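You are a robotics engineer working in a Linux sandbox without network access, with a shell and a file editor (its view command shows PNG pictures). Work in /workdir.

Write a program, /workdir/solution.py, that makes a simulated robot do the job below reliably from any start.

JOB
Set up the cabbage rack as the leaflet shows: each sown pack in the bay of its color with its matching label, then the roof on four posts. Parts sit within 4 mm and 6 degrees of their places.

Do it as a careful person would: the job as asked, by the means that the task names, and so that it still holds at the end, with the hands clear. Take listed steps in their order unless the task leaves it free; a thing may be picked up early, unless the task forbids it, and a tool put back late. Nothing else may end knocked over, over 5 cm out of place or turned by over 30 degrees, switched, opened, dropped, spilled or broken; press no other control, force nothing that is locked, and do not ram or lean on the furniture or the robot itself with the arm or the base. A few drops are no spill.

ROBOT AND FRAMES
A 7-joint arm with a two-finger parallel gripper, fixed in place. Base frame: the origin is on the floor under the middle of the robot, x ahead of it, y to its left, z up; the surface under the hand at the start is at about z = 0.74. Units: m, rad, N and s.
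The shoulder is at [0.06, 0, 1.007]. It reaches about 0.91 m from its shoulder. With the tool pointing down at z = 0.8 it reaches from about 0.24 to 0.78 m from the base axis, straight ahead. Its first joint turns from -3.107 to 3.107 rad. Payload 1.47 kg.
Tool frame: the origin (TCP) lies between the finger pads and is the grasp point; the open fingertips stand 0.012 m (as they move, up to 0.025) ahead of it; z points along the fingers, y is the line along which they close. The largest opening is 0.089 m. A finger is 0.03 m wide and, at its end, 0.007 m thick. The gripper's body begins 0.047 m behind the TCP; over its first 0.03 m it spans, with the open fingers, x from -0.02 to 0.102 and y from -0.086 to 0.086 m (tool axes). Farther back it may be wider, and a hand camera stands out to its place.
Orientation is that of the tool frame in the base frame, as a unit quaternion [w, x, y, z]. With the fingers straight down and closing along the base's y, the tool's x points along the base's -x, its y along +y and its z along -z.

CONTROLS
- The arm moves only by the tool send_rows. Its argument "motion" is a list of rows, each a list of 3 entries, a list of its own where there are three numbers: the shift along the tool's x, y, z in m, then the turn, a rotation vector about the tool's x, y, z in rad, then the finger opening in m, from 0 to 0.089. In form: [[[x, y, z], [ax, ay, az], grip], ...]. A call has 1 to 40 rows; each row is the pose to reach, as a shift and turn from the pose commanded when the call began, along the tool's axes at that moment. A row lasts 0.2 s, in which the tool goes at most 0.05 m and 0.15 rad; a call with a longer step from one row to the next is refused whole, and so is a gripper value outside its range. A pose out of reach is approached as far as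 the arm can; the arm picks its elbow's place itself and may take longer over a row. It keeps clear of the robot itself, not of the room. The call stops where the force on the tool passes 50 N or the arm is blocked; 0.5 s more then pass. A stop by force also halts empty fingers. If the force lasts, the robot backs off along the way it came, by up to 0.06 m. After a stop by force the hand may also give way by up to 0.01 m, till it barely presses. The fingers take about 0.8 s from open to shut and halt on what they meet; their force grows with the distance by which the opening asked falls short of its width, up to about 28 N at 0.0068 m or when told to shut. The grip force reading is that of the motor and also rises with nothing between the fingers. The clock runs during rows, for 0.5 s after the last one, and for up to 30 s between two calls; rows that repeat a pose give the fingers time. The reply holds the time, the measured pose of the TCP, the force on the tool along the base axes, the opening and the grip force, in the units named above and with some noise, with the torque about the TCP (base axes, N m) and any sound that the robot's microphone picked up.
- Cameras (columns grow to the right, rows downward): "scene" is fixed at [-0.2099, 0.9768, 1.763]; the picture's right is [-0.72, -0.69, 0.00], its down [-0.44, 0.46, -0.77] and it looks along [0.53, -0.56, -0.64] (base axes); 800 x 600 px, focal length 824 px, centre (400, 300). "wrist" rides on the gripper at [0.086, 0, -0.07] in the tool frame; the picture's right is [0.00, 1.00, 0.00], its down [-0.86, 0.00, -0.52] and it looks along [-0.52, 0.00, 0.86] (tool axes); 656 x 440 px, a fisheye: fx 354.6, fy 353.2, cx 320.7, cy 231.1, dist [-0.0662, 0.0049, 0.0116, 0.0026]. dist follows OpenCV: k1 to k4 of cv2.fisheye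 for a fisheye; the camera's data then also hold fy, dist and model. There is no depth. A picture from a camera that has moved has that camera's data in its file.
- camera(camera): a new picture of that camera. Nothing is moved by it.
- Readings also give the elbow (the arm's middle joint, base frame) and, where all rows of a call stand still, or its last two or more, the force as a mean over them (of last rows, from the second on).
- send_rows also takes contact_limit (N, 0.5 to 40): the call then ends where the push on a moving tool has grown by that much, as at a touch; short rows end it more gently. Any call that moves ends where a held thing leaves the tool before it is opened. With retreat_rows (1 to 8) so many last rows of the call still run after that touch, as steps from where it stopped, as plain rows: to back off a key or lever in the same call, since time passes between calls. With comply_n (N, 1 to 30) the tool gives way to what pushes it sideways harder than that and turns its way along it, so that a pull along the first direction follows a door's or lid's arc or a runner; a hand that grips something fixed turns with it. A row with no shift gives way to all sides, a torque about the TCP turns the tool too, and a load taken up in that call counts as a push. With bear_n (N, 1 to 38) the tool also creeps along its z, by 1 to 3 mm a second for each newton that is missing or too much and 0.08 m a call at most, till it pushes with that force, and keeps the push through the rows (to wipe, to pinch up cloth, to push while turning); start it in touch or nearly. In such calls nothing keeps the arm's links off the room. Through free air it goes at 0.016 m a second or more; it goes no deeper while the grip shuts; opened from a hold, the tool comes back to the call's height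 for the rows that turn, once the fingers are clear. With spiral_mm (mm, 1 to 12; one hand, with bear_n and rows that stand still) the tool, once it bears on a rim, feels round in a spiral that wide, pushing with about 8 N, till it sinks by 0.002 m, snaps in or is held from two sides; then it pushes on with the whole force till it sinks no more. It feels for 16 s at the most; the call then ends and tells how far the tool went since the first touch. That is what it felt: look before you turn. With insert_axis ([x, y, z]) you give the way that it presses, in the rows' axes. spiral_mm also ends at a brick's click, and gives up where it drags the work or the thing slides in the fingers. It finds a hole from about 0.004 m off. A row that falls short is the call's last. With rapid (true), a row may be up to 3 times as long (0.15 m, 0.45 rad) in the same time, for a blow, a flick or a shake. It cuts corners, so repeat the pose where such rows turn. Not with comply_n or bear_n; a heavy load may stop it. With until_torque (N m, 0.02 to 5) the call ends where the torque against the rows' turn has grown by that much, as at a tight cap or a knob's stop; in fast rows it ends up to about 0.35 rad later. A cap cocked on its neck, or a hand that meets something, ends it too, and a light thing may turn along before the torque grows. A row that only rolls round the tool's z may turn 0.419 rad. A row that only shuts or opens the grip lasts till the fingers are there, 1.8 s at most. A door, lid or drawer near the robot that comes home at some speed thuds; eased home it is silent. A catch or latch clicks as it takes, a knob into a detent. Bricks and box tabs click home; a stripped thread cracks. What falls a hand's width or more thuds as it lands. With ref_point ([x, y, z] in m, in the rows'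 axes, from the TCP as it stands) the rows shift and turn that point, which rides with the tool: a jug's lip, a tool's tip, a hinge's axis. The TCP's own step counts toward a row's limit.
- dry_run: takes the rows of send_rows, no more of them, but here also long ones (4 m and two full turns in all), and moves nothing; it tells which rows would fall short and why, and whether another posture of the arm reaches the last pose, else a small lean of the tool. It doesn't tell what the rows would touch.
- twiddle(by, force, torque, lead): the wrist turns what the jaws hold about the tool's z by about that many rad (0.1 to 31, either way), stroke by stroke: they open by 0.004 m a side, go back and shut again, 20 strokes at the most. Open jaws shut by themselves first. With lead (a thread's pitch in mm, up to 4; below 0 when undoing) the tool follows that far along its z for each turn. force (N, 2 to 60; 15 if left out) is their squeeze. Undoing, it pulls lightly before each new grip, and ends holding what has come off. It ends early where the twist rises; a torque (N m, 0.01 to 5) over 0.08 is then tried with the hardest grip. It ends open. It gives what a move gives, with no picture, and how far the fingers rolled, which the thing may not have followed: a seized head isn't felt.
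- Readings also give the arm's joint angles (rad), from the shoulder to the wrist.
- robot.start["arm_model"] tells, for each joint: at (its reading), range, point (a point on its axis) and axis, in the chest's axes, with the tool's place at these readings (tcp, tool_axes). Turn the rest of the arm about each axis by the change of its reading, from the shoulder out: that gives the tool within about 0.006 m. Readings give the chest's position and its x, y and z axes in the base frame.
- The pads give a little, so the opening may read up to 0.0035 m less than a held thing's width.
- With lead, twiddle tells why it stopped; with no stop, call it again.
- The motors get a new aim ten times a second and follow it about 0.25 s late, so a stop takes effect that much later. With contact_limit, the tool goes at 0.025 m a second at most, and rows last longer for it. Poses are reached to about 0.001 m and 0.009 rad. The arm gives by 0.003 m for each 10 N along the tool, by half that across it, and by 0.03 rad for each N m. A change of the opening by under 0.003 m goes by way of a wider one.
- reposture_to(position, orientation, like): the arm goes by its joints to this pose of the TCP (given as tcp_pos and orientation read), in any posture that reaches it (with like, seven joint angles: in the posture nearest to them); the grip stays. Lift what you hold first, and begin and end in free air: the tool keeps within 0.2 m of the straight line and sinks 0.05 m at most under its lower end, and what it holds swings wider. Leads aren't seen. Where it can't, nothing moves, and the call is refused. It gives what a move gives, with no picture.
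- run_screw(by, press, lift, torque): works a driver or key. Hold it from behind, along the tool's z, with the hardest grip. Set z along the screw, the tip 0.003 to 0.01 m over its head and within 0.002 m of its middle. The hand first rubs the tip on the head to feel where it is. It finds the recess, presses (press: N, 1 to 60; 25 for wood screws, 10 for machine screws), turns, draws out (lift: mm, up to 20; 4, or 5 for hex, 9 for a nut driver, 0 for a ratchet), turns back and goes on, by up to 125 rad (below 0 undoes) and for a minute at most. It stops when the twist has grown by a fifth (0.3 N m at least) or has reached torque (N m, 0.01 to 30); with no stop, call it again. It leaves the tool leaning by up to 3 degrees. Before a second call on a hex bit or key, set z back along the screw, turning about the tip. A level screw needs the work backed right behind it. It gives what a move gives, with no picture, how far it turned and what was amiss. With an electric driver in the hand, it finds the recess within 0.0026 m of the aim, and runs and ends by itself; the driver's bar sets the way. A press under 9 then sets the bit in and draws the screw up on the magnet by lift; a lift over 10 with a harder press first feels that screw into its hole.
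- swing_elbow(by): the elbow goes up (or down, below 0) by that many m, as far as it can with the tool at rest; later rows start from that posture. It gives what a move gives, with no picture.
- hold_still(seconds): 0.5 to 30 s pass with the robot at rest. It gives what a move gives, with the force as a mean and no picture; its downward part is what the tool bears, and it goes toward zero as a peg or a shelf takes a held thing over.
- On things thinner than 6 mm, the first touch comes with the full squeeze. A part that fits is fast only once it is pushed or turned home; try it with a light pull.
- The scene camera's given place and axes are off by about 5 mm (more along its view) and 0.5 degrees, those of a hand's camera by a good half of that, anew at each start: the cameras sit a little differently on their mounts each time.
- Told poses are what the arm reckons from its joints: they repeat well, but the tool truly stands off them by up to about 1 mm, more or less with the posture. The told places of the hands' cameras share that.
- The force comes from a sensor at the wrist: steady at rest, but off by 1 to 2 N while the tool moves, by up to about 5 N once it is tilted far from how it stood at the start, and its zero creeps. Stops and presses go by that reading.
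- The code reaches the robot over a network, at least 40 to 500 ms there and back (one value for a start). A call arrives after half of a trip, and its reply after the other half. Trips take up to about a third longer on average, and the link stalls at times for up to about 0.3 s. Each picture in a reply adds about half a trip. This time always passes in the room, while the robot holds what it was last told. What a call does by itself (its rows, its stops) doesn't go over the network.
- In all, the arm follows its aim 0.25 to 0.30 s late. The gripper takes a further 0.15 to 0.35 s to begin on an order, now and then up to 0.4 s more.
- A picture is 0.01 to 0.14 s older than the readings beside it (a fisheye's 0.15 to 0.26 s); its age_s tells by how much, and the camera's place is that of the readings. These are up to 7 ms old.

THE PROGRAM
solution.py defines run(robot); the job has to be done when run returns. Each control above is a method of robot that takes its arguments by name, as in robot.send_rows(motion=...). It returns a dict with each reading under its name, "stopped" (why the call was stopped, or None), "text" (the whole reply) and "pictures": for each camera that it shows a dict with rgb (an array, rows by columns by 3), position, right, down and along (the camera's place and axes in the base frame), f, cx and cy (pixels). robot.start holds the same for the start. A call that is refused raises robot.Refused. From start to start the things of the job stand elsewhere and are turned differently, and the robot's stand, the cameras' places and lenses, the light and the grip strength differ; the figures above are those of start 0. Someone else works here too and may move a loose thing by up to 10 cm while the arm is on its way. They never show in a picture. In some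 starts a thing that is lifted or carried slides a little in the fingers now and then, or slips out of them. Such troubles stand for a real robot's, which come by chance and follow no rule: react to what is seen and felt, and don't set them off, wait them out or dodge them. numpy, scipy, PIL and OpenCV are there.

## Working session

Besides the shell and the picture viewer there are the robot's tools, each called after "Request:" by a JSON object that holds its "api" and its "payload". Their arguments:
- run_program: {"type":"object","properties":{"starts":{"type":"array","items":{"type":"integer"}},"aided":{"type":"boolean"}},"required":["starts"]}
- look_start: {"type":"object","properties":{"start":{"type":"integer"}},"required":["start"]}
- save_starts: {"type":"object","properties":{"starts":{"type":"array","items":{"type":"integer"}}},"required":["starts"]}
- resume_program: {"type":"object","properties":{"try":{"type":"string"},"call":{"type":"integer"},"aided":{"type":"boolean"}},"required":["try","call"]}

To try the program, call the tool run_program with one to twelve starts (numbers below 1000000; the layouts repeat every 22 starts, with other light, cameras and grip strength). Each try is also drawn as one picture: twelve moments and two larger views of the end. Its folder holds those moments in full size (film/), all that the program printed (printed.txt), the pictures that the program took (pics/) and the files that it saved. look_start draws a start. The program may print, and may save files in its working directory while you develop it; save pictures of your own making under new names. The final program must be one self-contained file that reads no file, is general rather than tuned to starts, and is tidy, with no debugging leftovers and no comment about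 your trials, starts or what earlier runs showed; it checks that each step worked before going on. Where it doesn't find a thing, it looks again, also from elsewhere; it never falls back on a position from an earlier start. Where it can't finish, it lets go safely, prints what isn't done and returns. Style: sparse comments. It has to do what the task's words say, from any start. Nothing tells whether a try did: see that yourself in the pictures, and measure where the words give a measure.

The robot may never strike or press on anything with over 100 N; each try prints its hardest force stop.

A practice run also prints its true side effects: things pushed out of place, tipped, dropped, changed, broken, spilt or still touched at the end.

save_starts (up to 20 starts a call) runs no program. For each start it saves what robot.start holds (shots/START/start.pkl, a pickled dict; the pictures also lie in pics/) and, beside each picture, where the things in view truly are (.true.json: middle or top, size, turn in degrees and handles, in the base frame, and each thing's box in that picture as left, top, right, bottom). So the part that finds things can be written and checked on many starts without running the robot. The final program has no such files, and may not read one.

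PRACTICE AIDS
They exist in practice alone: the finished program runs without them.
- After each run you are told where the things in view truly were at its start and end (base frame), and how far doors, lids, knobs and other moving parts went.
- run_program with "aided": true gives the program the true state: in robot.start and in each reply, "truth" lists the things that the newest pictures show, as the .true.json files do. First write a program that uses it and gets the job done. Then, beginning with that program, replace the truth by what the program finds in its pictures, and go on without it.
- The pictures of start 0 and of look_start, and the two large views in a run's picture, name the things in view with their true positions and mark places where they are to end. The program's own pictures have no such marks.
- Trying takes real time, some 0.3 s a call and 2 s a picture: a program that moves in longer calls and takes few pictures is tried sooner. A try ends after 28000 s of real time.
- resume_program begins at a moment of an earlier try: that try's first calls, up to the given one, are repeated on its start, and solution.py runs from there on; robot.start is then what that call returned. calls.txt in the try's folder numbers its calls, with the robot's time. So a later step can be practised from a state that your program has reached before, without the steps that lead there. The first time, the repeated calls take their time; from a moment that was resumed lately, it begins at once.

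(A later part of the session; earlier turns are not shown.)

```bash
cd /workdir && cat src/p3z_plan.py src/p1z_skin.py
```

```text
# ---------------------------------------------------------------- grasps

# A grip: the lines along which the fingers may close, the width there, the opening asked for, and places for the pads.
Grip = collections.namedtuple('Grip', 'axes width squeeze points')
GRIPS = {'pack': [Grip((X, -X), 0.042, 0.0, lattice(0, (0, -0.02, 0.02, -0.034, 0.034, -0.046, 0.046), 0.045)),
                  Grip((UP, -UP), 0.058, 0.0, lattice(0, (-0.0205, 0.0205, -0.046, 0.046), 0.029))],
         'label': [Grip((Y, -Y), 0.002, 0.0, lattice(0, 0, (0.062, 0.075, 0.088))),
                   Grip((X, -X), 0.022, 0.016, lattice(0, 0, (0.08, 0.088, 0.07, 0.055, 0.04)))],
         'post': [Grip(circle(1, 0, 24), 0.016, 0.0, lattice(0, 0, (0.152, 0.166, 0.135, 0.115, 0.09, 0.06)))],
         'roof': [Grip((X, -X), 0.02, 0.0, lattice(0, (0, -0.03, 0.03), 0.0265))]}

# A socket: how deep a part goes in, the turns that fit, where the part waits before it, and the touch that stops it.
Socket = collections.namedtuple('Socket', 'depth turns before touch')
SOCKETS = {'pack': Socket(0.03, (0,), 0.0, 5), 'label': Socket(0.036, (0, 180), 0.043, 3),
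           'post': Socket(0.03, range(0, 360, 15), 0.022, 6), 'roof': Socket(0.021, (0, 180), 0.0, 6)}
Grasp = collections.namedtuple('Grasp', 'name hand grip width touch')
HOVER, LIFT, PAD, OVER_FLOOR = 0.026, 0.046, 0.012, 0.005


def backed(hand, by):
    return hand.shifted(-by * hand.R[:, 2])


def lean_of(R):
    return np.arctan2(R[2, 0], -R[2, 2])


def grasps(name, pose, up, seating):
    """Grasps on a part, best first, that leave the hand above it when its direction `up` is turned upward."""
    what, options = kind(name), []
    surface, righting = pose(SHAPES[what]), turn_between(pose.R @ up, UP)
    liked = 16 * DEG if what == 'post' else 0
    for grip in GRIPS[what]:
        slants = range(-42, 43, 6) if what == 'pack' and not seating else (0,)
        for y in (pose.R @ axis for axis in grip.axes if abs(axis @ up) < 0.6 and abs(pose.R[2] @ axis) < 0.75):
            down = unit(y * y[2] - UP)
            steepest = np.array([np.cross(y, down), y, down]).T
            for lean, slant in itertools.product(range(-68, 69, 4), slants):
                R = steepest @ turn(lean * DEG * Y) @ turn(slant * DEG * X)
                later = righting @ R
                if max(R[2, 2], later[2, 2]) < -0.37:
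                    twist = abs(wrap(heading_of(R[:, 0]) - azimuth(pose.p)))
                    cost = 0.15 * np.hypot(lean_of(R) - liked, lean_of(later) - liked) + 0.04 * twist + 0.3 * abs(y[2])
                    cost += 0.5 * max(0, -lean_of(later)) * (what == 'label' and pose.tilt > 1)
                    options += [(cost / DEG + abs(slant) + 1.5 * k, R, grip, point, slant) for k, point in enumerate(pose(grip.points))]
    for _, R, grip, point, slant in sorted(options, key=lambda option: option[0]):
        tip, width = fingertip(grip.width), grip.width
        hand = Pose(point - (tip - PAD) * R[:, 2], R)
        if spare_reach(hand) < -0.01:
            continue
        points = hand.local(surface)
        if slant:
            between = points[(abs(points[:, 0]) < 0.016) & (points[:, 2] < tip), 1]
            hand, width = hand.shifted((between.max() + between.min()) / 2 * R[:, 1]), np.ptp(between)
        floor = surface[np.hypot(*(surface - point)[:, :2].T) < 0.03, 2].min()
        if seating and what == 'pack' and pose.tilt < 20 * DEG:
            floor += SOCKETS[what].depth - 0.002
        floor += 0.0095 * (what == 'roof')
        rise = floor + OVER_FLOOR - hand(lattice((-0.016, 0.016), 0, tip))[:, 2].min()
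        if width < OPEN - 0.008:
            yield Grasp(name, hand.shifted(max(rise, 0) * UP), grip, width, rise > 0 and name in LABELS + POSTS)


def access(hand, width, obstacles, surface=NOTHING):
    """The room that there is to come to a grasp or to leave it, and the opening for that."""
    best = (-1.0, OPEN)
    for play in (0.024, 0.017, 0.011, 0.0055) if clearance(hand, width, obstacles) > 0.0015 else ():
        opening = min(OPEN, width + play)
        if play / 2 > best[0] and clearance(hand, opening, surface) > 0.001:
            rooms = [clearance(backed(hand, by), opening, obstacles) for by in (0, 0.02, 0.045, 0.075)]
            best = max(best, (min((opening - width) / 2, *rooms), opening))
    return best


def standoff(hand, surface):
    """How far back the hand is well clear of a part."""
    return next((by for by in np.arange(0.04, 0.11, 0.01) if clearance(backed(hand, by), 0.0, surface) > 0.018), 0.11)


def resting(name, inhand, up, point, heading):
    """The pose in which a held part rests on the bench at a point, with the hand turned to a heading."""
    R = turn_between(up, UP)
    R = turn((heading - tool_angles(R @ inhand.R.T)[0]) * UP) @ R
    return on_bench(name, Pose(point - R @ centre_of(name), R))


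def nearest_rests(ups, upward):
    return sorted((up for up in ups if up @ upward > -0.3), key=lambda up: -up @ upward)[:2]


class Planner(Bench):
    """Chooses how to take a part and where to bring it: stage 0 is its seat, the others are the groups of RESTS."""

    def __init__(self, robot):
        super().__init__(robot)
        self.failed = []

    def seat(self, name):
        """What carries a part in the end, and the part's pose there."""
        if name in LABELS:
            carrier, where = colour_of(name) + ' pack', [0, SLOT_Y, SLOT_FLOOR]
        elif name in PACKS:
            carrier, where = 'rack', [(self.bays[name] - 2) * BAY_PITCH, 0, RACK_FLOOR]
        elif name in POSTS:
            holes = self.holes()
            carrier, where = 'rack', [*HOLES[holes[name] if name in holes else min({0, 1, 2, 3} - set(holes.values()))], RACK_FLOOR]
        else:
            carrier, where = 'rack', [0, 0, RACK_FLOOR + POST_SHAFT]
        return carrier, self.at[carrier] @ Pose(where)

    def way_in(self, name, inhand, width, obstacles, like):
        """The seat, turned to suit a hand that now has the pose `like`, if the hand can bring the part there."""
        socket, seat = SOCKETS[kind(name)], self.seat(name)[1]
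        seats = [Pose(seat.p, seat.R @ turn(angle * DEG * UP)) for angle in socket.turns]
        options = [(wrist_twist(seat @ inhand.inverse()), seat) for seat in seats]
        now = wrist_twist(like)
        for _, seat in sorted(options, key=lambda option: abs(option[0]) + 0.5 * abs(option[0] - now))[:11]:
            hand = seat @ inhand.inverse()
            over = hand.shifted((socket.depth + HOVER) * UP)
            twist = np.pi if hand.R[:, 2] @ heading_vector(azimuth(hand.p)) > 0.55 else 2.3
            if (comfortable(hand, twist) and comfortable(over, twist) and clearance(over, width, obstacles) > 0.008
                    and access(hand, width, obstacles)[0] > 0):
                return seat

    def can_take(self, grasp, pose, obstacles, room):
        """The opening for a grasp, if the hand can get there and lift the part."""
        hand = grasp.hand
        if (comfortable(hand) and comfortable(hand.shifted(LIFT * UP)) and comfortable(backed(hand, 0.07))
                and not any(hand.distance(other) < 0.012 and hand.angle(other) < 10 * DEG for other in self.failed)):
            left, opening = access(hand, grasp.width, obstacles, pose(SHAPES[kind(grasp.name)]))
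            if left > room and clearance(hand.shifted(LIFT / 2 * UP), grasp.width, obstacles) > 0.001:
                return opening

    def plan(self, name, pose, stage, room, seconds=2.5):
        """The best grasp from which a part at that pose can be brought to a stage."""
        obstacles = self.obstacles(name)
        for up in nearest_rests(RESTS[kind(name)][stage - 1], pose.R[2]) if stage else [UP]:
            for grasp in timely(grasps(name, pose, up, stage == 0), seconds):
                inhand = grasp.hand.inverse() @ pose
                if not comfortable(grasp.hand) or clearance(grasp.hand, grasp.width, NOTHING) < room:
                    continue
                if stage:
                    hand = resting(name, inhand, up, SHOULDER + 0.55 * X, np.pi / 3) @ inhand.inverse()
                    if not comfortable(hand) or clearance(hand, grasp.width, NOTHING) < 0.004:
                        continue
                if self.can_take(grasp, pose, obstacles, room) and (stage or self.way_in(name, inhand, grasp.width, obstacles, grasp.hand)):
                    return grasp

    def choose(self, names):
        """The grasp on one of the parts that brings it farthest."""
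        for stage, room, name in itertools.product(range(4), (0.004, 0.002), names):
            grasp = stage <= len(RESTS[kind(name)]) and self.plan(name, self.at[name], stage, room)
            if grasp:
                note('   plan', name, stage, room, self.at[name].local(grasp.hand.p) * 1000, tool_angles(grasp.hand.R) / DEG, grasp.width, grasp.touch)  # DEV
                return grasp

    def free_place(self):
        """Where to set the held part down, in a way that lets the next grasp bring it farther if there is one."""
        name, inhand, _ = self.held
        obstacles, here, shape = self.obstacles(), self.load.p, SHAPES[kind(name)][::7]
        around = cKDTree(obstacles[:, :2])
        points = [SHOULDER + r * heading_vector(side * DEG) for r in (0.4, 0.46, 0.52, 0.58, 0.64) for side in range(-80, 81, 5)]
        options = [(point, twist) for point in points if self.on_ground([point]) and around.query(point[:2])[0] > 0.035
                   for twist in range(-165, 166, 15)]
        options.sort(key=lambda option: np.hypot(*(option[0] - here)[:2]) + 0.001 * abs(option[1]))
        for stage, ups in enumerate(RESTS[kind(name)] + [[self.load.R[2]]], 1):
            for up, (room, foresee) in itertools.product(nearest_rests(ups, -inhand.R[2])[:1], ((0.03, True), (0.012, True), (0.012, False))):
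                misses = collections.Counter()
                for point, twist in timely(options, 12):
                    if misses[twist] > 1:
                        continue
                    place = resting(name, inhand, up, point, azimuth(point) + twist * DEG)
                    hand = (place @ inhand.inverse()).shifted(0.004 * UP)
                    if clearance(hand, self.arm.gap, NOTHING) < 0.002:
                        break
                    if (comfortable(hand) and comfortable(hand.shifted(HOVER * UP)) and around.query(place(shape)[:, :2])[0].min() > room
                            and self.on_ground(place(shape[::5])) and access(hand, self.arm.gap, obstacles)[0] > 0.002):
                        if not foresee or any(self.plan(name, place, earlier, 0.004, 0.6) for earlier in range(min(stage, len(RESTS[kind(name)])))):
                            note('   free place', stage, room, foresee, twist, place.p)  # DEV
                            return place
                        misses[twist] += 1
        raise Setback('no free place for the ' + name)

    def plan_drag(self, name):
        """The hand's pose with shut fingers on top of a part, and a shift that draws the part into the open."""
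        pose, obstacles = self.at[name], self.obstacles(name)
        surface = pose(SHAPES[kind(name)])
        walls = cKDTree(obstacles[obstacles[:, 2] > surface[:, 2].min() + 0.005, :2])

        def freedom(by):
            return np.minimum(walls.query((surface[::5] + by)[:, :2])[0], 0.04).mean()

        def merit(by):
            centre = pose(centre_of(name)) + by
            return freedom(by) + min(0, 5 * (freedom(by / 4) - freedom(0))) - 0.3 * max(0, abs(radius(centre) - 0.52) - 0.12)

        longest = pose.R[:, np.argmax(SIZES[kind(name)])]
        for by in sorted(circle(0.045, 0, 12), key=lambda by: -merit(by))[:3]:
            for lean, along, roll, twist in itertools.product((0, 20, 40), (0, 0.02, -0.02, 0.04, -0.04), (0, 15, -15), (0, 30, -30, 60, -60, 90, -90)):
                over = pose(centre_of(name)) + along * longest
                point = np.r_[over[:2], surface[np.argsort(np.hypot(*(surface - over)[:, :2].T))[:12], 2].max()]
                R = tool(azimuth(point) + twist * DEG, lean * DEG, roll * DEG)
                hand = Pose(point - R @ (-0.014 * np.sign(lean), 0, fingertip(0)), R)
                way = [hand.shifted(shift + 0.006 * UP) for shift in (0.03 * UP, 0 * by, by / 2, by)]
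                if (all(comfortable(at) and clearance(at, 0.0, obstacles) > 0.003 for at in way)
                        and not any(hand.distance(other) < 0.012 for other in self.failed)):
                    return hand, by
        raise Setback('the %s cannot be got at' % name)


# ---------------------------------------------------------------- parts in any pose

RANDOM = np.random.default_rng(0)


def facets_of(what):
    """A part's faces, each as four corners that go round anticlockwise as seen from outside."""
    def ring(hx, hy, z, y=0.0):
        return np.array([(-hx, y - hy, z), (hx, y - hy, z), (hx, y + hy, z), (-hx, y + hy, z)])

    def walls(low, high):
        return [np.array([low[k - 1], low[k], high[k], high[k - 1]]) for k in range(len(low))]

    def solid(low, high):
        return walls(low, high) + [high, low[::-1]]

    hx, hy, h = np.array(SIZES[what]) * (0.5, 0.5, 1)
    if what == 'pack':
        cells = [solid(ring(hx - PACK_TAPER, hx - PACK_TAPER, 0, y), ring(hx, hx, h, y)) for y in CELL_PITCH * np.arange(-1, 2)]
        return [cell[k] for cell in cells for k in (0, 2, 4, 5)] + [cells[0][1], cells[2][3]]
    if what == 'label':
        return walls(ring(0.004, hy, 0), ring(hx, hy, 0.012)) + solid(ring(hx, hy, 0.012), ring(hx, hy, h))[:5]
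    if what == 'post':
        return walls(circle(hx, 0, 12), circle(hx, POST_SHAFT, 12)) + walls(circle(0.005, POST_SHAFT, 6), circle(0.004, h, 6))
    return solid(ring(hx, hy, 0), ring(hx, hy, h)) + solid(ring(BAR_SIZE[0] / 2, hy, h), ring(BAR_SIZE[0] / 2, hy, BAR_SIZE[2]))[:5]


def painted(name, points, areas):
    """Which points of a part are of which material; the first is the one that it is best known by."""
    x, y, z = points.T
    top, colour = unit(areas)[:, 2] > 0.9, colour_of(name)
    if kind(name) == 'pack':
        soil = top & (abs(x) < 0.0185) & (abs(y - CELL_PITCH * np.round(y / CELL_PITCH)) < 0.0185)
        slot = soil & (abs(y - SLOT_Y) < 0.0062)
        return {colour: ~soil | slot, 'soil': soil & ~slot}
    if kind(name) == 'label':
        patch = (abs(x) < 0.009) & (z > 0.041) & (z < 0.093)
        return {colour: ~patch, colour + ' patch': patch}
    if kind(name) == 'post':
        return {'post': z > -1}
    panel = top & (abs(x) < 0.135) & (abs(y) < 0.057) & (z < 0.02)
    return {'panel': panel & (abs(x) > 0.01), 'timber': ~panel}


def cell_of(points):
    return tuple(np.clip(points[..., k] / 0.005 + 250, 0, 499).astype(int) for k in (0, 1))


def relief_of(points, ground):
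    """A height map of things, which is below 0 well outside the outline `ground`."""
    relief = np.full((500, 500), -1, np.float32)
    hull = np.int32(cell_of(ground)[::-1]).transpose(1, 2, 0)
    cv2.polylines(cv2.fillConvexPoly(relief, hull, 0), [hull], True, 0, 70)
    np.maximum.at(relief, cell_of(points), points[:, 2])
    return cv2.dilate(relief, np.ones((5, 5)))


class Skin:
    """Points spread over a part, to judge many poses at once; a pose is here the place of `pivot` and a rotation."""

    def __init__(self, name, count, pivot):
        facets = facets_of(kind(name))
        sizes = np.array([np.linalg.norm(np.cross(c - a, d - b)) for a, b, c, d in facets])
        points, areas = [], []
        for (a, b, c, d), n in zip(facets, np.ceil(count * sizes / sizes.sum()).astype(int)):
            u, v = (np.arange(n)[:, None] + 0.5) / n, (np.arange(n)[:, None] + len(points)) * 0.618034 % 1
            if np.linalg.norm(b - a) < np.linalg.norm(d - a):
                u, v = v, u
            warp = a - b + c - d
            points.append(a + u * (b - a) + v * (d - a) + u * v * warp)
            areas.append(np.cross(b - a + v * warp, d - a + u * warp) / n)
        points, areas = np.vstack(points), np.vstack(areas)
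        self.pivot, self.corners = pivot, np.unique(np.vstack(facets), axis=0) - pivot
        self.patches = [(material, points[rows] - pivot, areas[rows]) for material, rows in painted(name, points, areas).items()]

    def pose(self, p, R):
        return Pose(p - R @ self.pivot, R)

    def start(self, *poses):
        return np.array([pose(self.pivot) for pose in poses]), np.array([pose.R for pose in poses])

    def lowest(self, p, R):
        return p[:, 2] + (R[:, 2] @ self.corners.T).min(axis=1)

    def afloat(self, p, R, relief):
        """By how much each pose stays over all that is on a height map."""
        at = p[:, None] + np.vstack([self.corners, self.patches[0][1][::4]]) @ R.transpose(0, 2, 1)
        return (at[..., 2] - relief[cell_of(at)]).min(axis=1)

    def judge(self, views, p, R):
        """For each pose, in pixels: the evidence for it, the most that there could be, and that with nothing in the way."""
        sums = np.zeros((3, len(p)))
        for view, (rank, (material, points, areas)) in itertools.product(views, enumerate(self.patches, 1)):
            eye = np.einsum('nc,ncd->nd', view.camera.p - p, R)
            facing = eye @ areas.T - (points * areas).sum(axis=1)
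            n, k = np.nonzero(facing > 0)
            at = (p[:, None] + points @ R.transpose(0, 2, 1))[n, k]
            distance, uv = np.linalg.norm(at - view.camera.p, axis=1), view.project(at)
            pixels = facing[n, k] * view.focal[0] ** 2 / distance ** 3
            depth, worth = sample(view.expected, uv).T[[0, rank]]
            seen = pixels * sample(view.clear, uv) * (distance < depth + 0.012)
            shown = sample(view.material(material), uv) - EVEN
            for row, values in zip(sums, (seen * np.minimum(shown, shown * worth), seen * worth * (1 - EVEN), pixels * (1 - EVEN))):
                row += np.bincount(n, values, len(p))
        return sums

    def likeness(self, views, pose):
        """Near 1 if the pictures show the part there, below 0 if they show that it is not."""
        evidence, most, whole = self.judge(views, *self.start(pose))[:, 0]
        return evidence / max(most, 0.35 * whole, 1.0)


def climb(merit, p, R, spread, rounds, axes=np.eye(3), brood=24):
    """Improves each of some poses by ever smaller random steps along and about the given axes; gives them best first."""
    best = merit(p, R)
    for k in range(rounds):
        size = (len(p) * brood, 6)
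        steps = RANDOM.normal(size=size) * spread * (RANDOM.random(size) < 0.6) * 0.15 ** (k / rounds + 0.5 * RANDOM.random((size[0], 1)))
        tried_p = np.repeat(p, brood, axis=0) + steps[:, :3] @ axes.T
        tried_R = Rotation.from_rotvec(steps[:, 3:] @ axes.T).as_matrix() @ np.repeat(R, brood, axis=0)
        merits = merit(tried_p, tried_R)
        rows = merits.reshape(-1, brood).argmax(axis=1) + brood * np.arange(len(p))
        better = merits[rows] > best
        p[better], R[better], best[better] = tried_p[rows][better], tried_R[rows][better], merits[rows][better]
    order = np.argsort(-best)
    return p[order], R[order], best[order]


ANY_WAY, LEVEL_WAY = np.array([1, 1, 1, 25, 25, 25]), np.array([1, 1, 0, 0, 0, 20])


def find_anyhow(name, views, centre, within, relief, guesses):
    """The pose, lying or leaning as it may, in which the pictures best show a part near `centre`."""
    coarse, fine = Skin(name, 160, centre_of(name)), Skin(name, 900, centre_of(name))
    places = RANDOM.uniform(-1, 1, (60000, 3)) * (within, within, 0.05) + (*centre[:2], TABLE + 0.05)
    places = places[relief[cell_of(places)] >= 0]
    marks = [sample(v.material(coarse.patches[0][0]) * v.clear * v.expected[..., 1], v.project(places)) for v in views]
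    places = places[RANDOM.choice(len(places), 9000, p=(weights := np.mean(marks, axis=0, dtype=float) ** 3 + 1e-9) / weights.sum())]
    rests = np.array([turn_between(up, UP) for group in RESTS[kind(name)] for up in group])
    R = Rotation.from_rotvec(np.outer(RANDOM.uniform(-np.pi, np.pi, 9000), UP)).as_matrix() @ RANDOM.choice(rests, 9000)
    R[6000:] = Rotation.from_quat(RANDOM.normal(size=(3000, 4))).as_matrix()
    p = places - np.einsum('ncd,nd->nc', R, RANDOM.choice(coarse.patches[0][1], 9000))
    p[:, 2] += np.where(np.arange(9000) < 3000, 1, coarse.lowest(p, R) < TABLE) * (TABLE - coarse.lowest(p, R))

    def merit(skin):
        def of(p, R):
            evidence, _, whole = skin.judge(views, p, R)
            height = skin.lowest(p, R) - TABLE
            unsupported = np.minimum(p[:, 2] - TABLE - HIGHEST_REST[kind(name)], skin.afloat(p, R, relief)) - 0.003
            return evidence - whole * (np.maximum(0.3 * height, -20 * height - 0.03) + 20 * np.maximum(unsupported, 0))
        return of

    best = np.argsort(-np.concatenate(list(map(merit(coarse), np.split(p, 9), np.split(R, 9)))))[:40]
    p, R = (np.vstack([drawn[best], guessed]) for drawn, guessed in zip((p, R), coarse.start(*guesses)))
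    p, R, _ = climb(merit(coarse), p, R, 0.015 * ANY_WAY, 12)
    flipped = [R[:2] @ turn(np.pi * axis) for axis in np.eye(3)]
    p, R, merits = climb(merit(fine), np.vstack([p[:4]] + 3 * [p[:2]]), np.vstack([R[:4]] + flipped), 0.006 * ANY_WAY, 10)
    p, R, merits = climb(merit(fine), p[:2], R[:2], 0.003 * ANY_WAY, 20)
    pose = fine.pose(p[0], R[0])
    flat = laid(name, pose, max(sum(RESTS[kind(name)], []), key=lambda up: up @ pose.R[2]))
    for start, way in ((on_bench(name, flat), LEVEL_WAY), (flat, LEVEL_WAY + np.eye(6)[2])):
        p, R, level = climb(merit(fine), *fine.start(start, start), 0.004 * way, 12)
        if level[0] > merits[0] - 0.04 * abs(merits[0]):
            pose = fine.pose(p[0], R[0])
            break
    return pose, fine.likeness(views, pose)


def find_leaflet(view, rack):
    """The leaflet's pose behind the rack, by its foot and its sides being lighter than what is beside them."""
    sides = [lattice((-LEAFLET_WIDTH / 2, LEAFLET_WIDTH / 2), *(k * LEAFLET_SLOPE[1:])) for k in span(0.03, 0.4, 0.04)]
    rim = np.vstack([lattice(span(-0.2, 0.2, 0.02), 0, 0), *sides])
    inward = np.where(rim[:, 2:] > 0, -np.sign(rim[:, :1]) * X, unit(LEAFLET_SLOPE))

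    def merit(p, R):
        light = [sample(view.value, view.project(p[:, None] + (rim + by * inward) @ R.transpose(0, 2, 1))) + 0.01
                 for by in (0.004, 0.008, -0.005, -0.012)]
        return np.clip(np.log(np.minimum(*light[:2]) / np.maximum(*light[2:])), -0.05, 0.15).mean(axis=1)

    p = rack(RANDOM.uniform((-0.25, 0.08, 0), (0.25, 0.3, 0), (15000, 3)))
    R = Rotation.from_rotvec(np.outer(rack.yaw + RANDOM.uniform(-0.4, 0.4, len(p)), UP)).as_matrix()
    best = np.argsort(-merit(p, R))[:40]
    p, R, _ = climb(merit, p[best], R[best], np.array([0.08, 0.01, 0, 0, 0, 0.04]), 20, rack.R)
    return Pose(p[0], R[0])


def find_near(name, views, pose, spread, axes=np.eye(3), pivot=None):
    """The pose near a given one in which the pictures best show a part."""
    skin = Skin(name, 900, centre_of(name) if pivot is None else pivot)
    p0, R0 = skin.start(pose)
    scale = 0.004 * skin.judge(views, p0, R0)[1, 0]

    def merit(p, R):
        strays = np.c_[(p - p0) @ axes, Rotation.from_matrix(R @ R0[0].T).as_rotvec() @ axes] / (spread + 1e-3 * spread.max())
        return skin.judge(views, p, R)[0] - scale * (strays ** 2).sum(axis=1)

    p, R, _ = climb(merit, *skin.start(*6 * [pose]), 1.5 * spread, 8, axes)
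    p, R, _ = climb(merit, p[:2], R[:2], 0.4 * spread, 14, axes)
    pose = skin.pose(p[0], R[0])
    return pose, skin.likeness(views, pose)


def label_end(view, name, pose, grip):
    """How far beyond its expected end a label reaches that is seen edge on and held at the point `grip`."""
    eye, normal = view.camera.p, pose.R[:, 1]
    outward = unit(np.cross(pose.p - eye, normal))
    outward *= np.sign((pose.p - grip) @ outward)
    end = max(pose(np.vstack(facets_of('label'))), key=lambda corner: unit(corner - eye) @ outward)
    ticks = span(-0.025, 0.025, 0.0005)
    uv = view.project(end + ticks[:, None, None] * outward + span(-0.006, 0.006, 0.0005)[:, None] * normal)
    shown, clear = sample(view.material(colour_of(name)), uv), sample(view.clear, uv).min(axis=1)
    return ticks[np.argmax(np.cumsum((shown[:, 6:-6].max(axis=1) - 0.3) * (1 - shown[:, [0, -1]].max(axis=1)) * clear))]
```

```bash
cd /workdir && cat src/p0_parts.py src/dev.py; cat summ.sh; cat off.py | head -70
```

```text
"""Sets up the cabbage rack: packs into their bays, labels into the packs, four posts, then the roof."""
import collections
import contextlib
import functools
import itertools
import time

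import cv2
import numpy as np
from scipy.spatial import cKDTree
from scipy.spatial.transform import Rotation

# ---------------------------------------------------------------- geometry

TABLE = 0.74
X, Y, UP = np.eye(3)
DEG = np.pi / 180
COLOURS = ('green', 'red', 'yellow', 'blue', 'purple')
PACKS, LABELS = [colour + ' pack' for colour in COLOURS], [colour + ' label' for colour in COLOURS]
POSTS = ['first post', 'second post', 'third post', 'fourth post']
PARTS = PACKS + LABELS + POSTS + ['roof']
STANDING = ['rack', 'roof', 'post block', 'label block'] + PACKS

# Every part has its origin in the middle of its foot; the rack's +y is its back, a pack's +y its slot end.
RACK_SIZE, BAY_PITCH, RACK_FLOOR, BLOCK_FLOOR = (0.35, 0.15, 0.04), 0.058, 0.01, 0.006
HOLES = [(-0.156, 0.052), (0.156, 0.052), (-0.156, -0.052), (0.156, -0.052)]
PACK_SIZE, CELL_PITCH, SLOT_Y, SLOT_FLOOR = (0.042, 0.124, 0.058), 0.041, 0.0432, 0.022
PACK_TAPER = 0.007
LABEL_SIZE, LABEL_BLOCK_SIZE = (0.022, 0.002, 0.1), (0.172, 0.05, 0.036)
LABEL_SEATS = (-0.064, -0.032, 0.0, 0.032, 0.064)
POST_LENGTH, POST_SHAFT, POST_RADIUS, POST_BLOCK_SIZE = 0.206, 0.185, 0.008, (0.19, 0.07, 0.04)
POST_SIZE = (2 * POST_RADIUS, 2 * POST_RADIUS, POST_LENGTH)
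POST_SEATS = (-0.072, -0.024, 0.024, 0.072)
ROOF_SIZE, BAR_SIZE = (0.35, 0.138, 0.012), (0.02, 0.138, 0.034)
LEAFLET_WIDTH, LEAFLET_SLOPE = 0.42, np.array([0.0, 0.148, 0.265])
SIZES = {'rack': RACK_SIZE, 'roof': ROOF_SIZE, 'post block': POST_BLOCK_SIZE, 'label block': LABEL_BLOCK_SIZE,
         'pack': PACK_SIZE, 'label': LABEL_SIZE, 'post': POST_SIZE}


def kind(name):
    return name if name in SIZES else name.split()[-1]


def colour_of(name):
    return name.split()[0]


def timely(items, seconds):
    """The items, for as long as so much thinking time lasts."""
    end = time.process_time() + seconds
    return itertools.takewhile(lambda _: time.process_time() < end, items)


def wrap(angle):
    return (angle + np.pi) % (2 * np.pi) - np.pi


def unit(v):
    return v / np.linalg.norm(v, axis=-1, keepdims=True)


def heading_vector(angle):
    return np.array([np.cos(angle), np.sin(angle), 0.0])


def heading_of(v):
    return np.arctan2(v[1], v[0])


def turn(vector):
    return cv2.Rodrigues(np.array(vector, float))[0]


def turn_vector(R):
    return Rotation.from_matrix(R).as_rotvec()


def turn_between(a, b):
    axis = np.cross(a, b)
    sine = np.linalg.norm(axis)
    return turn(axis / sine * np.arctan2(sine, a @ b)) if sine > 1e-9 else np.eye(3) if a @ b > 0 else turn(np.pi * X)


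class Pose:
    def __init__(self, p, R=np.eye(3)):
        self.p, self.R = np.array(p, float), R

    @staticmethod
    def standing(x, y, yaw, z=TABLE):
        return Pose([x, y, z], turn(yaw * UP))

    def __call__(self, points):
        return np.asarray(points) @ self.R.T + self.p

    def __matmul__(self, other):
        return Pose(self(other.p), self.R @ other.R)

    def local(self, points):
        return (np.asarray(points) - self.p) @ self.R

    def inverse(self):
        return Pose(-self.p @ self.R, self.R.T)

    def shifted(self, by):
        return Pose(self.p + by, self.R)

    def distance(self, other):
        return np.linalg.norm(self.p - other.p)

    def angle(self, other):
        return np.arccos(np.clip((np.trace(self.R.T @ other.R) - 1) / 2, -1, 1))

    @property
    def yaw(self):
        return heading_of(self.R[:, 0])

    @property
    def tilt(self):
        return np.arccos(np.clip(self.R[2, 2], -1, 1))


def lattice(xs, ys, zs):
    return np.array(list(itertools.product(*map(np.atleast_1d, (xs, ys, zs)))), float)


def span(lo, hi, step):
    return np.linspace(lo, hi, max(2, int(np.ceil((hi - lo) / step)) + 1))


def outline(hx, hy, z, step):
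    return np.vstack([lattice(span(-hx, hx, step), (-hy, hy), z), lattice((-hx, hx), span(-hy, hy, step), z)])


def corners_of(size):
    """The low and the high corner of a box that stands on its origin."""
    return np.array([(-size[0] / 2, -size[1] / 2, 0), (size[0] / 2, size[1] / 2, size[2])])


def box_points(size, step):
    """Points on the sides and the top of a box."""
    hx, hy, h = size[0] / 2, size[1] / 2, size[2]
    return np.vstack([outline(hx, hy, span(0, h, step), step), lattice(span(-hx, hx, step), span(-hy, hy, step), h)])


def circle(r, z, count):
    return np.array([r * heading_vector(a) + z * UP for a in np.arange(count) * 2 * np.pi / count])


def shape_of(what):
    """Points on the outside of a thing, to keep clear of."""
    if what == 'leaflet':
        return np.vstack([lattice(span(-0.215, 0.215, 0.01), *(k * LEAFLET_SLOPE[1:])) for k in span(0, 1, 0.03)])
    if what == 'post':
        return np.vstack([circle(POST_RADIUS if z <= POST_SHAFT else 0.005, z, 8) for z in span(0, POST_LENGTH, 0.005)])
    size = SIZES[what]
    points = box_points(size, 0.005 if what in ('pack', 'label') else 0.008)
    if what == 'pack':
        points = np.vstack([points, points[points[:, 2] == size[2]] * (1, 1, 0)])
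        points[:, :2] *= 1 - 2 * PACK_TAPER * (1 - points[:, 2:] / size[2]) / size[:2]
    return np.vstack([points, box_points(BAR_SIZE, 0.008)]) if what == 'roof' else points


SHAPES = {what: shape_of(what) for what in [*SIZES, 'leaflet']}

# The ways that a part can lie, as its upward direction; the later a group, the more regrasps it takes.
SLOPE = PACK_TAPER / PACK_SIZE[2] * UP
RESTS = {'pack': [[UP], [unit(Y + SLOPE), unit(SLOPE - Y)], [unit(X + SLOPE), unit(SLOPE - X), -UP]],
         'label': [[Y, -Y]], 'post': [list(circle(1, 0, 24))], 'roof': [[UP]]}
HIGHEST_REST = {'pack': 0.065, 'label': 0.002, 'post': 0.008, 'roof': 0.03}


def centre_of(name):
    return SIZES[kind(name)][2] / 2 * UP


def on_bench(name, pose):
    return pose.shifted((TABLE - pose(SHAPES[kind(name)])[:, 2].min()) * UP)


def laid(name, pose, up):
    """A pose turned the least way that brings the part's direction `up` upward."""
    R = turn_between(pose.R @ up, UP) @ pose.R
    return Pose(pose(centre_of(name)) - R @ centre_of(name), R)


def fingertip(gap):
    return np.interp(gap, [0.03, 0.05, 0.07, 0.089], [0.025, 0.023, 0.019, 0.012])


@functools.lru_cache
def hand_boxes(gap):
    """The gripper as boxes (low and high corner) in the tool frame; the first eight are the fingers."""
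    g, t = gap / 2, fingertip(gap)
    boxes = []
    for wide, inner, outer, back, front in ((0.016, g, g + 0.007, t - 0.017, t), (0.016, g, g + 0.0115, t - 0.037, t - 0.017),
                                            (0.018, g, g + 0.018, t - 0.052, t - 0.037),
                                            (0.018, g, min(0.086, g + 0.046), -0.055, t - 0.052)):
        boxes += [[(-wide, inner, back), (wide, outer, front)], [(-wide, -outer, back), (wide, -inner, front)]]
    boxes += [[(-0.021, -0.086, -0.08), (0.021, 0.086, -0.047)], [(0.065, -0.025, -0.11), (0.105, 0.025, -0.047)],
              [(0.0, -0.02, -0.16), (0.09, 0.02, -0.09)], [(-0.04, -0.06, -0.17), (0.04, 0.06, -0.08)],
              [(-0.05, -0.05, -0.3), (0.05, 0.05, -0.17)]]
    return np.array(boxes)


def box_corners(box):
    return lattice(*box.T)




import pickle, traceback, time
_LOG, _TRUTH, _NOTES, _T = [], [], [], [0]
def _fmt(v):
    if isinstance(v, np.ndarray): return '[' + ' '.join(('%.3f' if np.abs(v).max(initial=0) < 1.2 and len(v) == 3 and abs(v[2]) > .7 and False else '%.3g') % x for x in np.round(v, 4).ravel()) + ']'
    if isinstance(v, (float, np.floating)): return '%.3g' % v
    if isinstance(v, list) and v and isinstance(v[0], float): return _fmt(np.array(v))
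    return str(v)[:220]
def note(*a):
    _NOTES.append('%d %.0fs ' % (len(_LOG) + _N0[0], _T[0]) + ' '.join(_fmt(v) for v in a))
def off_truth(name, pose):
    full, h = {'rack': ('rack base', .02), 'roof': ('rack roof', .017), 'post': ('roof post', .103), 'post block': ('post block', .02), 'label block': ('label block', .018),
               'pack': (colour_of(name) + ' cell pack', .029), 'label': (colour_of(name) + ' stake label', .05)}[kind(name)]
    c = pose([0, 0, h]); T = [t for t in _TRUTH if t['name'] == full]
    if not T: return ''
    t = min(T, key=lambda t: np.linalg.norm(c - t['centre']))
    return 'T[%.1f %.1f %.1f y%.1f t%d]' % (*((c - t['centre']) * 1000), wrap(2 * (pose.yaw - t['yaw'] * DEG)) / 2 / DEG, t['tilt']) + ('' if abs(pose.tilt / DEG - t['tilt']) < 1.5 else '!tilt%.0f' % (pose.tilt / DEG))
_STATES, _RESUME = [], None
def _src(v):
    if isinstance(v, Pose): return 'Pose(%s, %s)' % (_src(v.p), _src(v.R))
    if isinstance(v, np.ndarray): return 'np.array(%r, "%s")' % (v.tolist(), v.dtype)
    if hasattr(v, '_fields'): return type(v).__name__ + '(' + ', '.join(map(_src, v)) + ')'
    if isinstance(v, dict): return '{' + ', '.join(_src(k) + ': ' + _src(x) for k, x in v.items()) + '}'
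    if isinstance(v, (list, tuple, set)): return type(v).__name__ + '([' + ', '.join(map(_src, v)) + '])'
    return repr(v.item() if isinstance(v, np.generic) else v)
def checkpoint(job, *what):
    note('STEP', *what)
    _STATES.append('%d %s' % (len(_LOG) + _N0[0], _src([{k: v for k, v in o.__dict__.items() if k not in ('robot', 'arm')} for o in (job, job.arm)])))
def restore(job):
    if _RESUME: job.__dict__.update(_RESUME[0]); job.arm.__dict__.update(_RESUME[1])
_N0 = [0]
_DROPS = {}
_ARMED = []
def sabotage(job):
    # _DROPS: {kind or name: [rows after the lift begins, or None], ...}, one entry for each first lift
    name = job.held.name; plan = _DROPS.get(kind(name), []); _ARMED.clear()
    if name not in _DROPS.setdefault('seen', []) and plan:
        _DROPS['seen'].append(name); k = plan.pop(0)
        if k is not None: _ARMED[:] = [k, job.arm.gap + .012]
def _plan_drops(robot):
    if not _SABOTAGE: return
    rng = np.random.default_rng(int(robot.start['pictures']['wrist']['rgb'].astype(int).sum()) + _SEED if 'wrist' in robot.start.get('pictures', {}) else _SEED)
    for what, (of, count) in _SABOTAGE.items():
        plan = [None] * of
        for k in rng.choice(of, int(count + rng.random()), replace=False): plan[k] = int(rng.integers(*_ROWS))
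        _DROPS[what] = plan
    note('DROPS', _DROPS)
_SABOTAGE, _SEED, _ROWS = {}, 0, (5, 26)
class _Spy:
    def __init__(s, robot): s._r = robot; s.start = robot.start; s.Refused = robot.Refused
    def __getattr__(s, name):
        f = getattr(s._r, name)
        def call(**kw):
            if time.time() - _LIMIT[2] > _LIMIT[0] or len(_LOG) > _LIMIT[1]: _late()
            if _ARMED and name == 'send_rows':
                rows = kw['motion']; k = _ARMED[0]; _ARMED[0] -= len(rows)
                if 'contact_limit' in kw: _ARMED.clear()
                elif k < len(rows):
                    wide = _ARMED[1]; _ARMED.clear(); note('SABOTAGE row', k, 'of', len(rows))
                    call(motion=rows[:max(k - 1, 0)] + [[r[0], r[1], wide] for r in rows[max(k - 1, 0):k + 3]])
                    r = call(motion=3 * [[[0, 0, 0], [0, 0, 0], rows[0][2]]]); return {**r, 'stopped': 'sabotage'}
            r = f(**kw); c = dict(r); _T[0] = r.get('t', _T[0])
            if r.get('truth'): _TRUTH[:] = r['truth'] if isinstance(r['truth'], list) else r['truth']['things']
            c['pictures'] = {k: {**p, 'rgb': cv2.imencode('.png', p['rgb'])[1]} for k, p in r.get('pictures', {}).items()}
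            _LOG.append((name, kw, c))
            if any('sound' in k or 'heard' in k for k in r): note('   SOUND', [v for k, v in r.items() if 'sound' in k or 'heard' in k])
            return r
        return call
_run = run
class _Late(BaseException): pass
_LIMIT = [2100, 800]; PATIENCE = 30
def _late(*a): raise _Late('out of time')
def run(robot):
    t0 = time.process_time(); _LIMIT.append(time.time())
    try:
        import signal; signal.signal(signal.SIGALRM, _late); signal.alarm(_LIMIT[0] + 60)
    except Exception as e: note('no alarm', e)
    try:
        _plan_drops(robot); _run(_Spy(robot))
    except (Exception, _Late) as e:
        _LIMIT[:2] = 1e9, 1e9
        note('CRASH', repr(e), [(f.name, f.lineno) for f in traceback.extract_tb(e.__traceback__)][3:]); print('CRASH', repr(e)); open('crash.txt', 'w').write(traceback.format_exc())
        _Spy(robot).camera(camera='wrist'); _Spy(robot).camera(camera='scene')
    finally:
        try: signal.alarm(0)
        except Exception: pass
        import resource; note('rss', resource.getrusage(0).ru_maxrss // 1024, 'real', time.time() - _LIMIT[2])
        note('cpu', time.process_time() - t0)
        pickle.dump((robot.start, _LOG), open('log.pkl', 'wb')); open('states.txt', 'w').write('\n'.join(_STATES)); open('notes.txt', 'w').write('\n'.join(_NOTES) + '\n')
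#!/bin/bash
# short summary of runs: ./summ.sh 012
for d in /workdir/runs/$1_start*; do echo "== $(basename $d)"; grep -E "${2:-CRASH|LOST|STOP|SETBACK|SOUND|tight|searched|cpu|reposture}" $d/notes.txt | cut -c1-${3:-260}; done
# offline helpers: the dev build's names, and views from a run's log
import sys; sys.path.insert(0,'/workdir')
exec(''.join(open('/workdir/src/'+f).read() for f in sorted(__import__('os').listdir('/workdir/src')) if f[0]=='p'))
exec(open('/workdir/src/dev.py').read())
import lg
def hand_of(r):
    q=r['orientation']; return Pose(r['tcp_pos'],Rotation.from_quat([*q[1:],q[0]]).as_matrix())
class Run:
    def __init__(s,name,n0=0):
        s.start,s.L=lg.load(name); s.n0=n0
        s.states=[(int(l.split(' ',1)[0]),l.split(' ',1)[1]) for l in open(f'/workdir/runs/{name}/states.txt').read().split('\n')]
        s.n0=s.states[0][0]
    def reading(s,n): return next(c[2] for c in s.L[:n-s.n0][::-1] if 'tcp_pos' in c[2])
    def job(s,n):
        j=Job.__new__(Job); j.arm=Arm.__new__(Arm); a,b=eval([t for k,t in s.states if k<=n][-1]); j.__dict__.update(a); j.arm.__dict__.update(b)
        j.arm.read(s.reading(n)); _TRUTH[:]=sum(lg.truth(s.L,n-s.n0).values(),[]); return j
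    def view(s,n):
        j=s.job(max(n,s.states[1][0]) if len(s.states)>1 and s.n0==0 else n); r=s.reading(n); return View(lg.pic(s.L,n-s.n0),j.grey,j.fix,hand_of(r),r['finger_gap'])
def draw(view,model,pose,out='/workdir/tmp/a.png',k=2):
    im=cv2.resize(np.clip(view.image*150,0,255).astype(np.uint8)[...,::-1],None,fx=k,fy=k)
    pts,n,at,found=find_edges(view,model,pose,0.001); uv=view.project(pose(pts)); good=found&(abs((uv*n).sum(1)-at)<1)
    for p,g in zip(uv,good): cv2.circle(im,tuple(np.round((p+.5)*k-.5).astype(int).tolist()),1,(0,255,0) if g else (0,0,255),-1)
    if out: cv2.imwrite(out,im)
    return im
def show(views,name,pose,out='/workdir/tmp/a.png',k=2,half=130):
    ims=[]
    for v in views:
        im=np.clip(v.image*150,0,255).astype(np.uint8)[...,::-1].copy(); im[v.clear<.5]//=2
        c=v.project(pose(centre_of(name))); M=np.array([[k,0,half*k-c[0]*k],[0,k,half*k-c[1]*k]])
        im=cv2.warpAffine(im,M,(2*half*k,2*half*k))
        F=facets_of(kind(name))
        if kind(name)=='label': F=F+[np.array([(-.009,s*.001,.041),(.009,s*.001,.041),(.009,s*.001,.093),(-.009,s*.001,.093)])[::-s] for s in (-1,1)]
        for f in F:
            if (v.camera.p-pose(f[0]))@pose.R@np.cross(f[2]-f[0],f[3]-f[1])>0:
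                pts=np.vstack([np.linspace(f[i-1],f[i],6) for i in range(4)]); uv=v.project(pose(pts))@M[:,:2].T+M[:,2]
                cv2.polylines(im,[np.round(uv).astype(np.int32)],True,(255,0,255),1)
        ims.append(im)
    if out: cv2.imwrite(out,np.hstack(ims))
    return np.hstack(ims)
```

```bash
cd /workdir && cat src/p2_arm.py; ls runs | tail -30
```

```text
# ---------------------------------------------------------------- the arm

FLIP = np.diag([1.0, -1.0, -1.0])
SHOULDER = np.array([0.06, 0.0, 1.007])
UPPER_ARM, FOREARM, FOREARM_KINK, HAND_LENGTH, WRIST_OFFSET = 0.298, 0.351, 0.222, 0.247, 0.076
FOREARM_RADIUS = 0.06
CAMERA_AT = np.array([0.086, 0.0, -0.07])
OPEN = 0.089
SAG = collections.defaultdict(lambda: 0.012, post=0.05)


class Setback(Exception):
    """A step did not work out."""


def tool(heading, lean=0.0, roll=0.0):
    """Tool axes: fingers down and the camera's side toward `heading`, then the fingers leant that way."""
    return turn(heading * UP) @ turn([roll, -lean, 0]) @ FLIP


def tool_angles(R):
    heading = np.arctan2(R[1, 0] + R[0, 1], R[0, 0] - R[1, 1])
    roll, lean, _ = turn_vector(turn(-heading * UP) @ R @ FLIP)
    return np.array([heading, -lean, roll])


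def azimuth(point):
    return heading_of(point - SHOULDER)


def radius(point):
    return np.hypot(*(point - SHOULDER)[:2])


def wrist_of(pose):
    return pose.p - HAND_LENGTH * pose.R[:, 2]


def spare_reach(pose):
    """By how much a pose lies within the arm's reach, toward its outer or its inner limit."""
    v = wrist_of(pose) - SHOULDER
    along = v @ pose.R[:, 2]
    across = np.sqrt(max(v @ v - along ** 2, 0))
    return min(UPPER_ARM + FOREARM - np.hypot(across - WRIST_OFFSET, along), np.hypot(v[0], v[1]) - 0.2)


def forearm(pose):
    """About where the elbow is and the forearm ends, and how far the hand is bent in from its line."""
    z, outward = pose.R[:, 2], heading_vector(azimuth(wrist_of(pose)))
    end = wrist_of(pose) - WRIST_OFFSET * unit(outward - z * (outward @ z))
    far = np.linalg.norm(end - SHOULDER)
    slope = np.arcsin((end[2] - SHOULDER[2]) / far) - np.arccos(min(1, (far ** 2 + FOREARM ** 2 - UPPER_ARM ** 2) / (2 * far * FOREARM)))
    return end - FOREARM * (np.cos(slope) * outward + np.sin(slope) * UP), end, slope - FOREARM_KINK - np.arctan2(z[2], z @ outward)


def wrist_twist(pose):
    """About how far the last joint is from the middle of its range."""
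    return wrap(tool_angles(pose.R)[0] - azimuth(wrist_of(pose)))


def comfortable(pose, twist=2.95):
    return spare_reach(pose) > 0.006 and abs(wrist_twist(pose)) < twist and forearm(pose)[2] > -1.0


def within_reach(pose, spare=0.01):
    for _ in range(40):
        if spare_reach(pose) >= spare:
            break
        outward = heading_vector(azimuth(wrist_of(pose)))
        pose = pose.shifted((0.01 if radius(wrist_of(pose)) < 0.3 else -0.01) * outward)
    return pose


def box_distance(pose, boxes, points):
    """The least distance, up to 0.03 m and below 0 inside, of points from some boxes in a frame."""
    local = np.float32(pose.R.T) @ points.T - np.float32(pose.p @ pose.R)[:, None]
    low, high = np.float32(boxes).transpose(1, 0, 2)[..., None]
    local = local[:, ((local > low.min(axis=0) - 0.03) & (local < high.max(axis=0) + 0.03)).all(axis=0)].copy()
    beyond = np.maximum(low - local, local - high)
    return float((np.sqrt((np.maximum(beyond, 0) ** 2).sum(axis=1)) + np.minimum(beyond.max(axis=1), 0)).min(initial=0.03))


def line_distance(points, start, end):
    along = np.clip((points - start) @ (end - start) / np.sum((end - start) ** 2), 0, 1)
    return np.linalg.norm(points - start - np.outer(along, end - start), axis=1).min(initial=1.0)


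def clearance(pose, gap, obstacles):
    """The least distance of the hand and the forearm from the bench and the obstacles, up to 0.03 m."""
    boxes = hand_boxes(gap)
    middle, half = boxes.mean(axis=1), (boxes[:, 1] - boxes[:, 0]) / 2
    elbow, end, _ = forearm(pose)
    least = min((pose(middle)[:, 2] - half @ np.abs(pose.R[2])).min() - TABLE, end[2] - FOREARM_RADIUS - TABLE)
    high = obstacles[obstacles[:, 2] > min(end[2], elbow[2]) - FOREARM_RADIUS - 0.03]
    return min(least, box_distance(pose, boxes[:8], obstacles), box_distance(pose, boxes[8:], obstacles), line_distance(high, elbow, end) - FOREARM_RADIUS)


def load_clearance(name, pose, obstacles, sag=0.0):
    """The same for a carried part, with some room under it in case that it slides."""
    box = corners_of(SIZES[kind(name)]) - np.outer((sag * max(pose.R[2, 2], 0), 0), UP)
    return min(box_distance(pose, box[None], obstacles), pose(box_corners(box))[:, 2].min() - TABLE)


def hidden_by_arm(pose, point, eye):
    """How far the arm, with the hand at a pose, comes into the line of sight from an eye to a point."""
    sight = np.linspace(point, eye, 50)
    joints = [SHOULDER, *forearm(pose)[:2], wrist_of(pose), pose([0, 0, -0.1])]
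    return max(width - line_distance(sight, a, b) for a, b, width in zip(joints, joints[1:], (0.16, 0.16, 0.09, 0.07)))


class Arm:
    def __init__(self, robot):
        self.robot, self.grip = robot, OPEN
        self.read(robot.start)

    def read(self, reply, aim=None):
        w, x, y, z = reply['orientation']
        self.pose = Pose(reply['tcp_pos'], Rotation.from_quat([x, y, z, w]).as_matrix())
        self.gap, self.joints = reply['finger_gap'], np.array(reply['joint angles'])
        self.force = np.array(reply['ft_force'])
        # Rows count from the commanded pose, which is not told; it is followed here and drawn toward the readings.
        if aim is None or aim.distance(self.pose) > 0.003 or aim.angle(self.pose) > 0.025:
            self.aim = self.pose
        else:
            self.aim = Pose(aim.p + 0.3 * (self.pose.p - aim.p), aim.R @ turn(0.3 * turn_vector(aim.R.T @ self.pose.R)))

    def follow(self, poses, **options):
        """Runs through the poses, one a row; tells whether it got to the end without a stop."""
        for first in range(0, len(poses), 40):
            part = poses[first:first + 40]
            steps = [self.aim.inverse() @ pose for pose in part]
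            rows = [[step.p.tolist(), turn_vector(step.R).tolist(), float(self.grip)] for step in steps]
            reply = self.robot.send_rows(motion=rows, **options)
            self.read(reply, None if reply['stopped'] else part[-1])
            if reply['stopped'] or self.pose.distance(part[-1]) > 0.006 or self.pose.angle(part[-1]) > 0.04:
                'contact_limit' in options and 'as much as was asked' in str(reply['stopped']) or note('   STOP', reply['stopped'], self.pose.p, part[-1].p, self.force, self.gap, self.joints)  # DEV
                return False
        return True

    def route(self, goals, step=0.035, swing=0.12):
        """Rows through the goals, in arcs about the shoulder, with the hand turning the way that the last joint allows."""
        poses, here = [], self.aim
        twist = -self.joints[6] + wrap(wrist_twist(here) + self.joints[6])
        for goal in goals:
            before, after = (np.r_[radius(pose.p), pose.p[2], azimuth(pose.p), tool_angles(pose.R)] for pose in (here, goal))
            change = np.r_[after[:2] - before[:2], wrap(after[2:] - before[2:])]
            twist += change[3] - wrap(azimuth(wrist_of(goal)) - azimuth(wrist_of(here)))
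            if abs(twist) > np.pi + 0.3 or (abs(twist) > np.pi and abs(change[3]) > 0.6):
                change[3] += wrap(twist) - twist
                twist = wrap(twist)
            length = np.linalg.norm([*change[:2], change[2] * max(before[0], after[0])])
            count = int(np.ceil(max(length / step, np.abs(change[3:]).sum() / swing, 1e-6)))
            for r, z, side, *angles in before + np.outer(np.arange(1, count + 1) / count, change):
                poses.append(Pose([*(SHOULDER + r * heading_vector(side))[:2], z], tool(*angles)))
            here = goal
        return poses

    def move(self, *goals, step=0.035):
        poses = self.route(goals, step)
        if not self.follow(poses + 2 * poses[-1:]):
            raise Setback('the arm was stopped on its way')

    def shift(self, by, step=0.02):
        self.move(self.aim.shifted(by), step=step)

    def feel(self, by, limit, step=0.005):
        """Shifts slowly and stops at a touch; tells whether it touched."""
        return not self.follow(self.route([self.aim.shifted(by)], step), contact_limit=limit)

        if opening != self.grip:
            self.grip = opening
            self.follow(3 * [self.aim])

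    def settle(self):
        self.read(self.robot.hold_still(seconds=0.5), self.aim)

    @property
    def wound_up(self):
        return abs(self.joints[2]) > 0.8 or abs(self.joints[4]) > 1.5

    def reposture(self, pose):
        """Goes to a pose with the elbow up and the wrist straight; for free air only."""
        x, y, z, w = Rotation.from_matrix(pose.R).as_quat()
        like = [float(azimuth(pose.p)), 0.0, 0.0, 1.7, 0.0, 1.4, float(-wrist_twist(pose))]
        self.read(self.robot.reposture_to(position=pose.p.tolist(), orientation=[w, x, y, z], like=like))
        note('   reposture', self.joints)  # DEV


016_start1
016_start12
016_start15
016_start17
016_start9
017_start0
018_start0
018_start1
018_start12
018_start15
018_start17
018_start9
019_start0
019_start12
019_start15
019_start19
019_start2
019_start9
020_start19
021_start19
022_start10
022_start11
022_start13
022_start14
022_start3
022_start4
022_start5
022_start6
022_start7
022_start8
```

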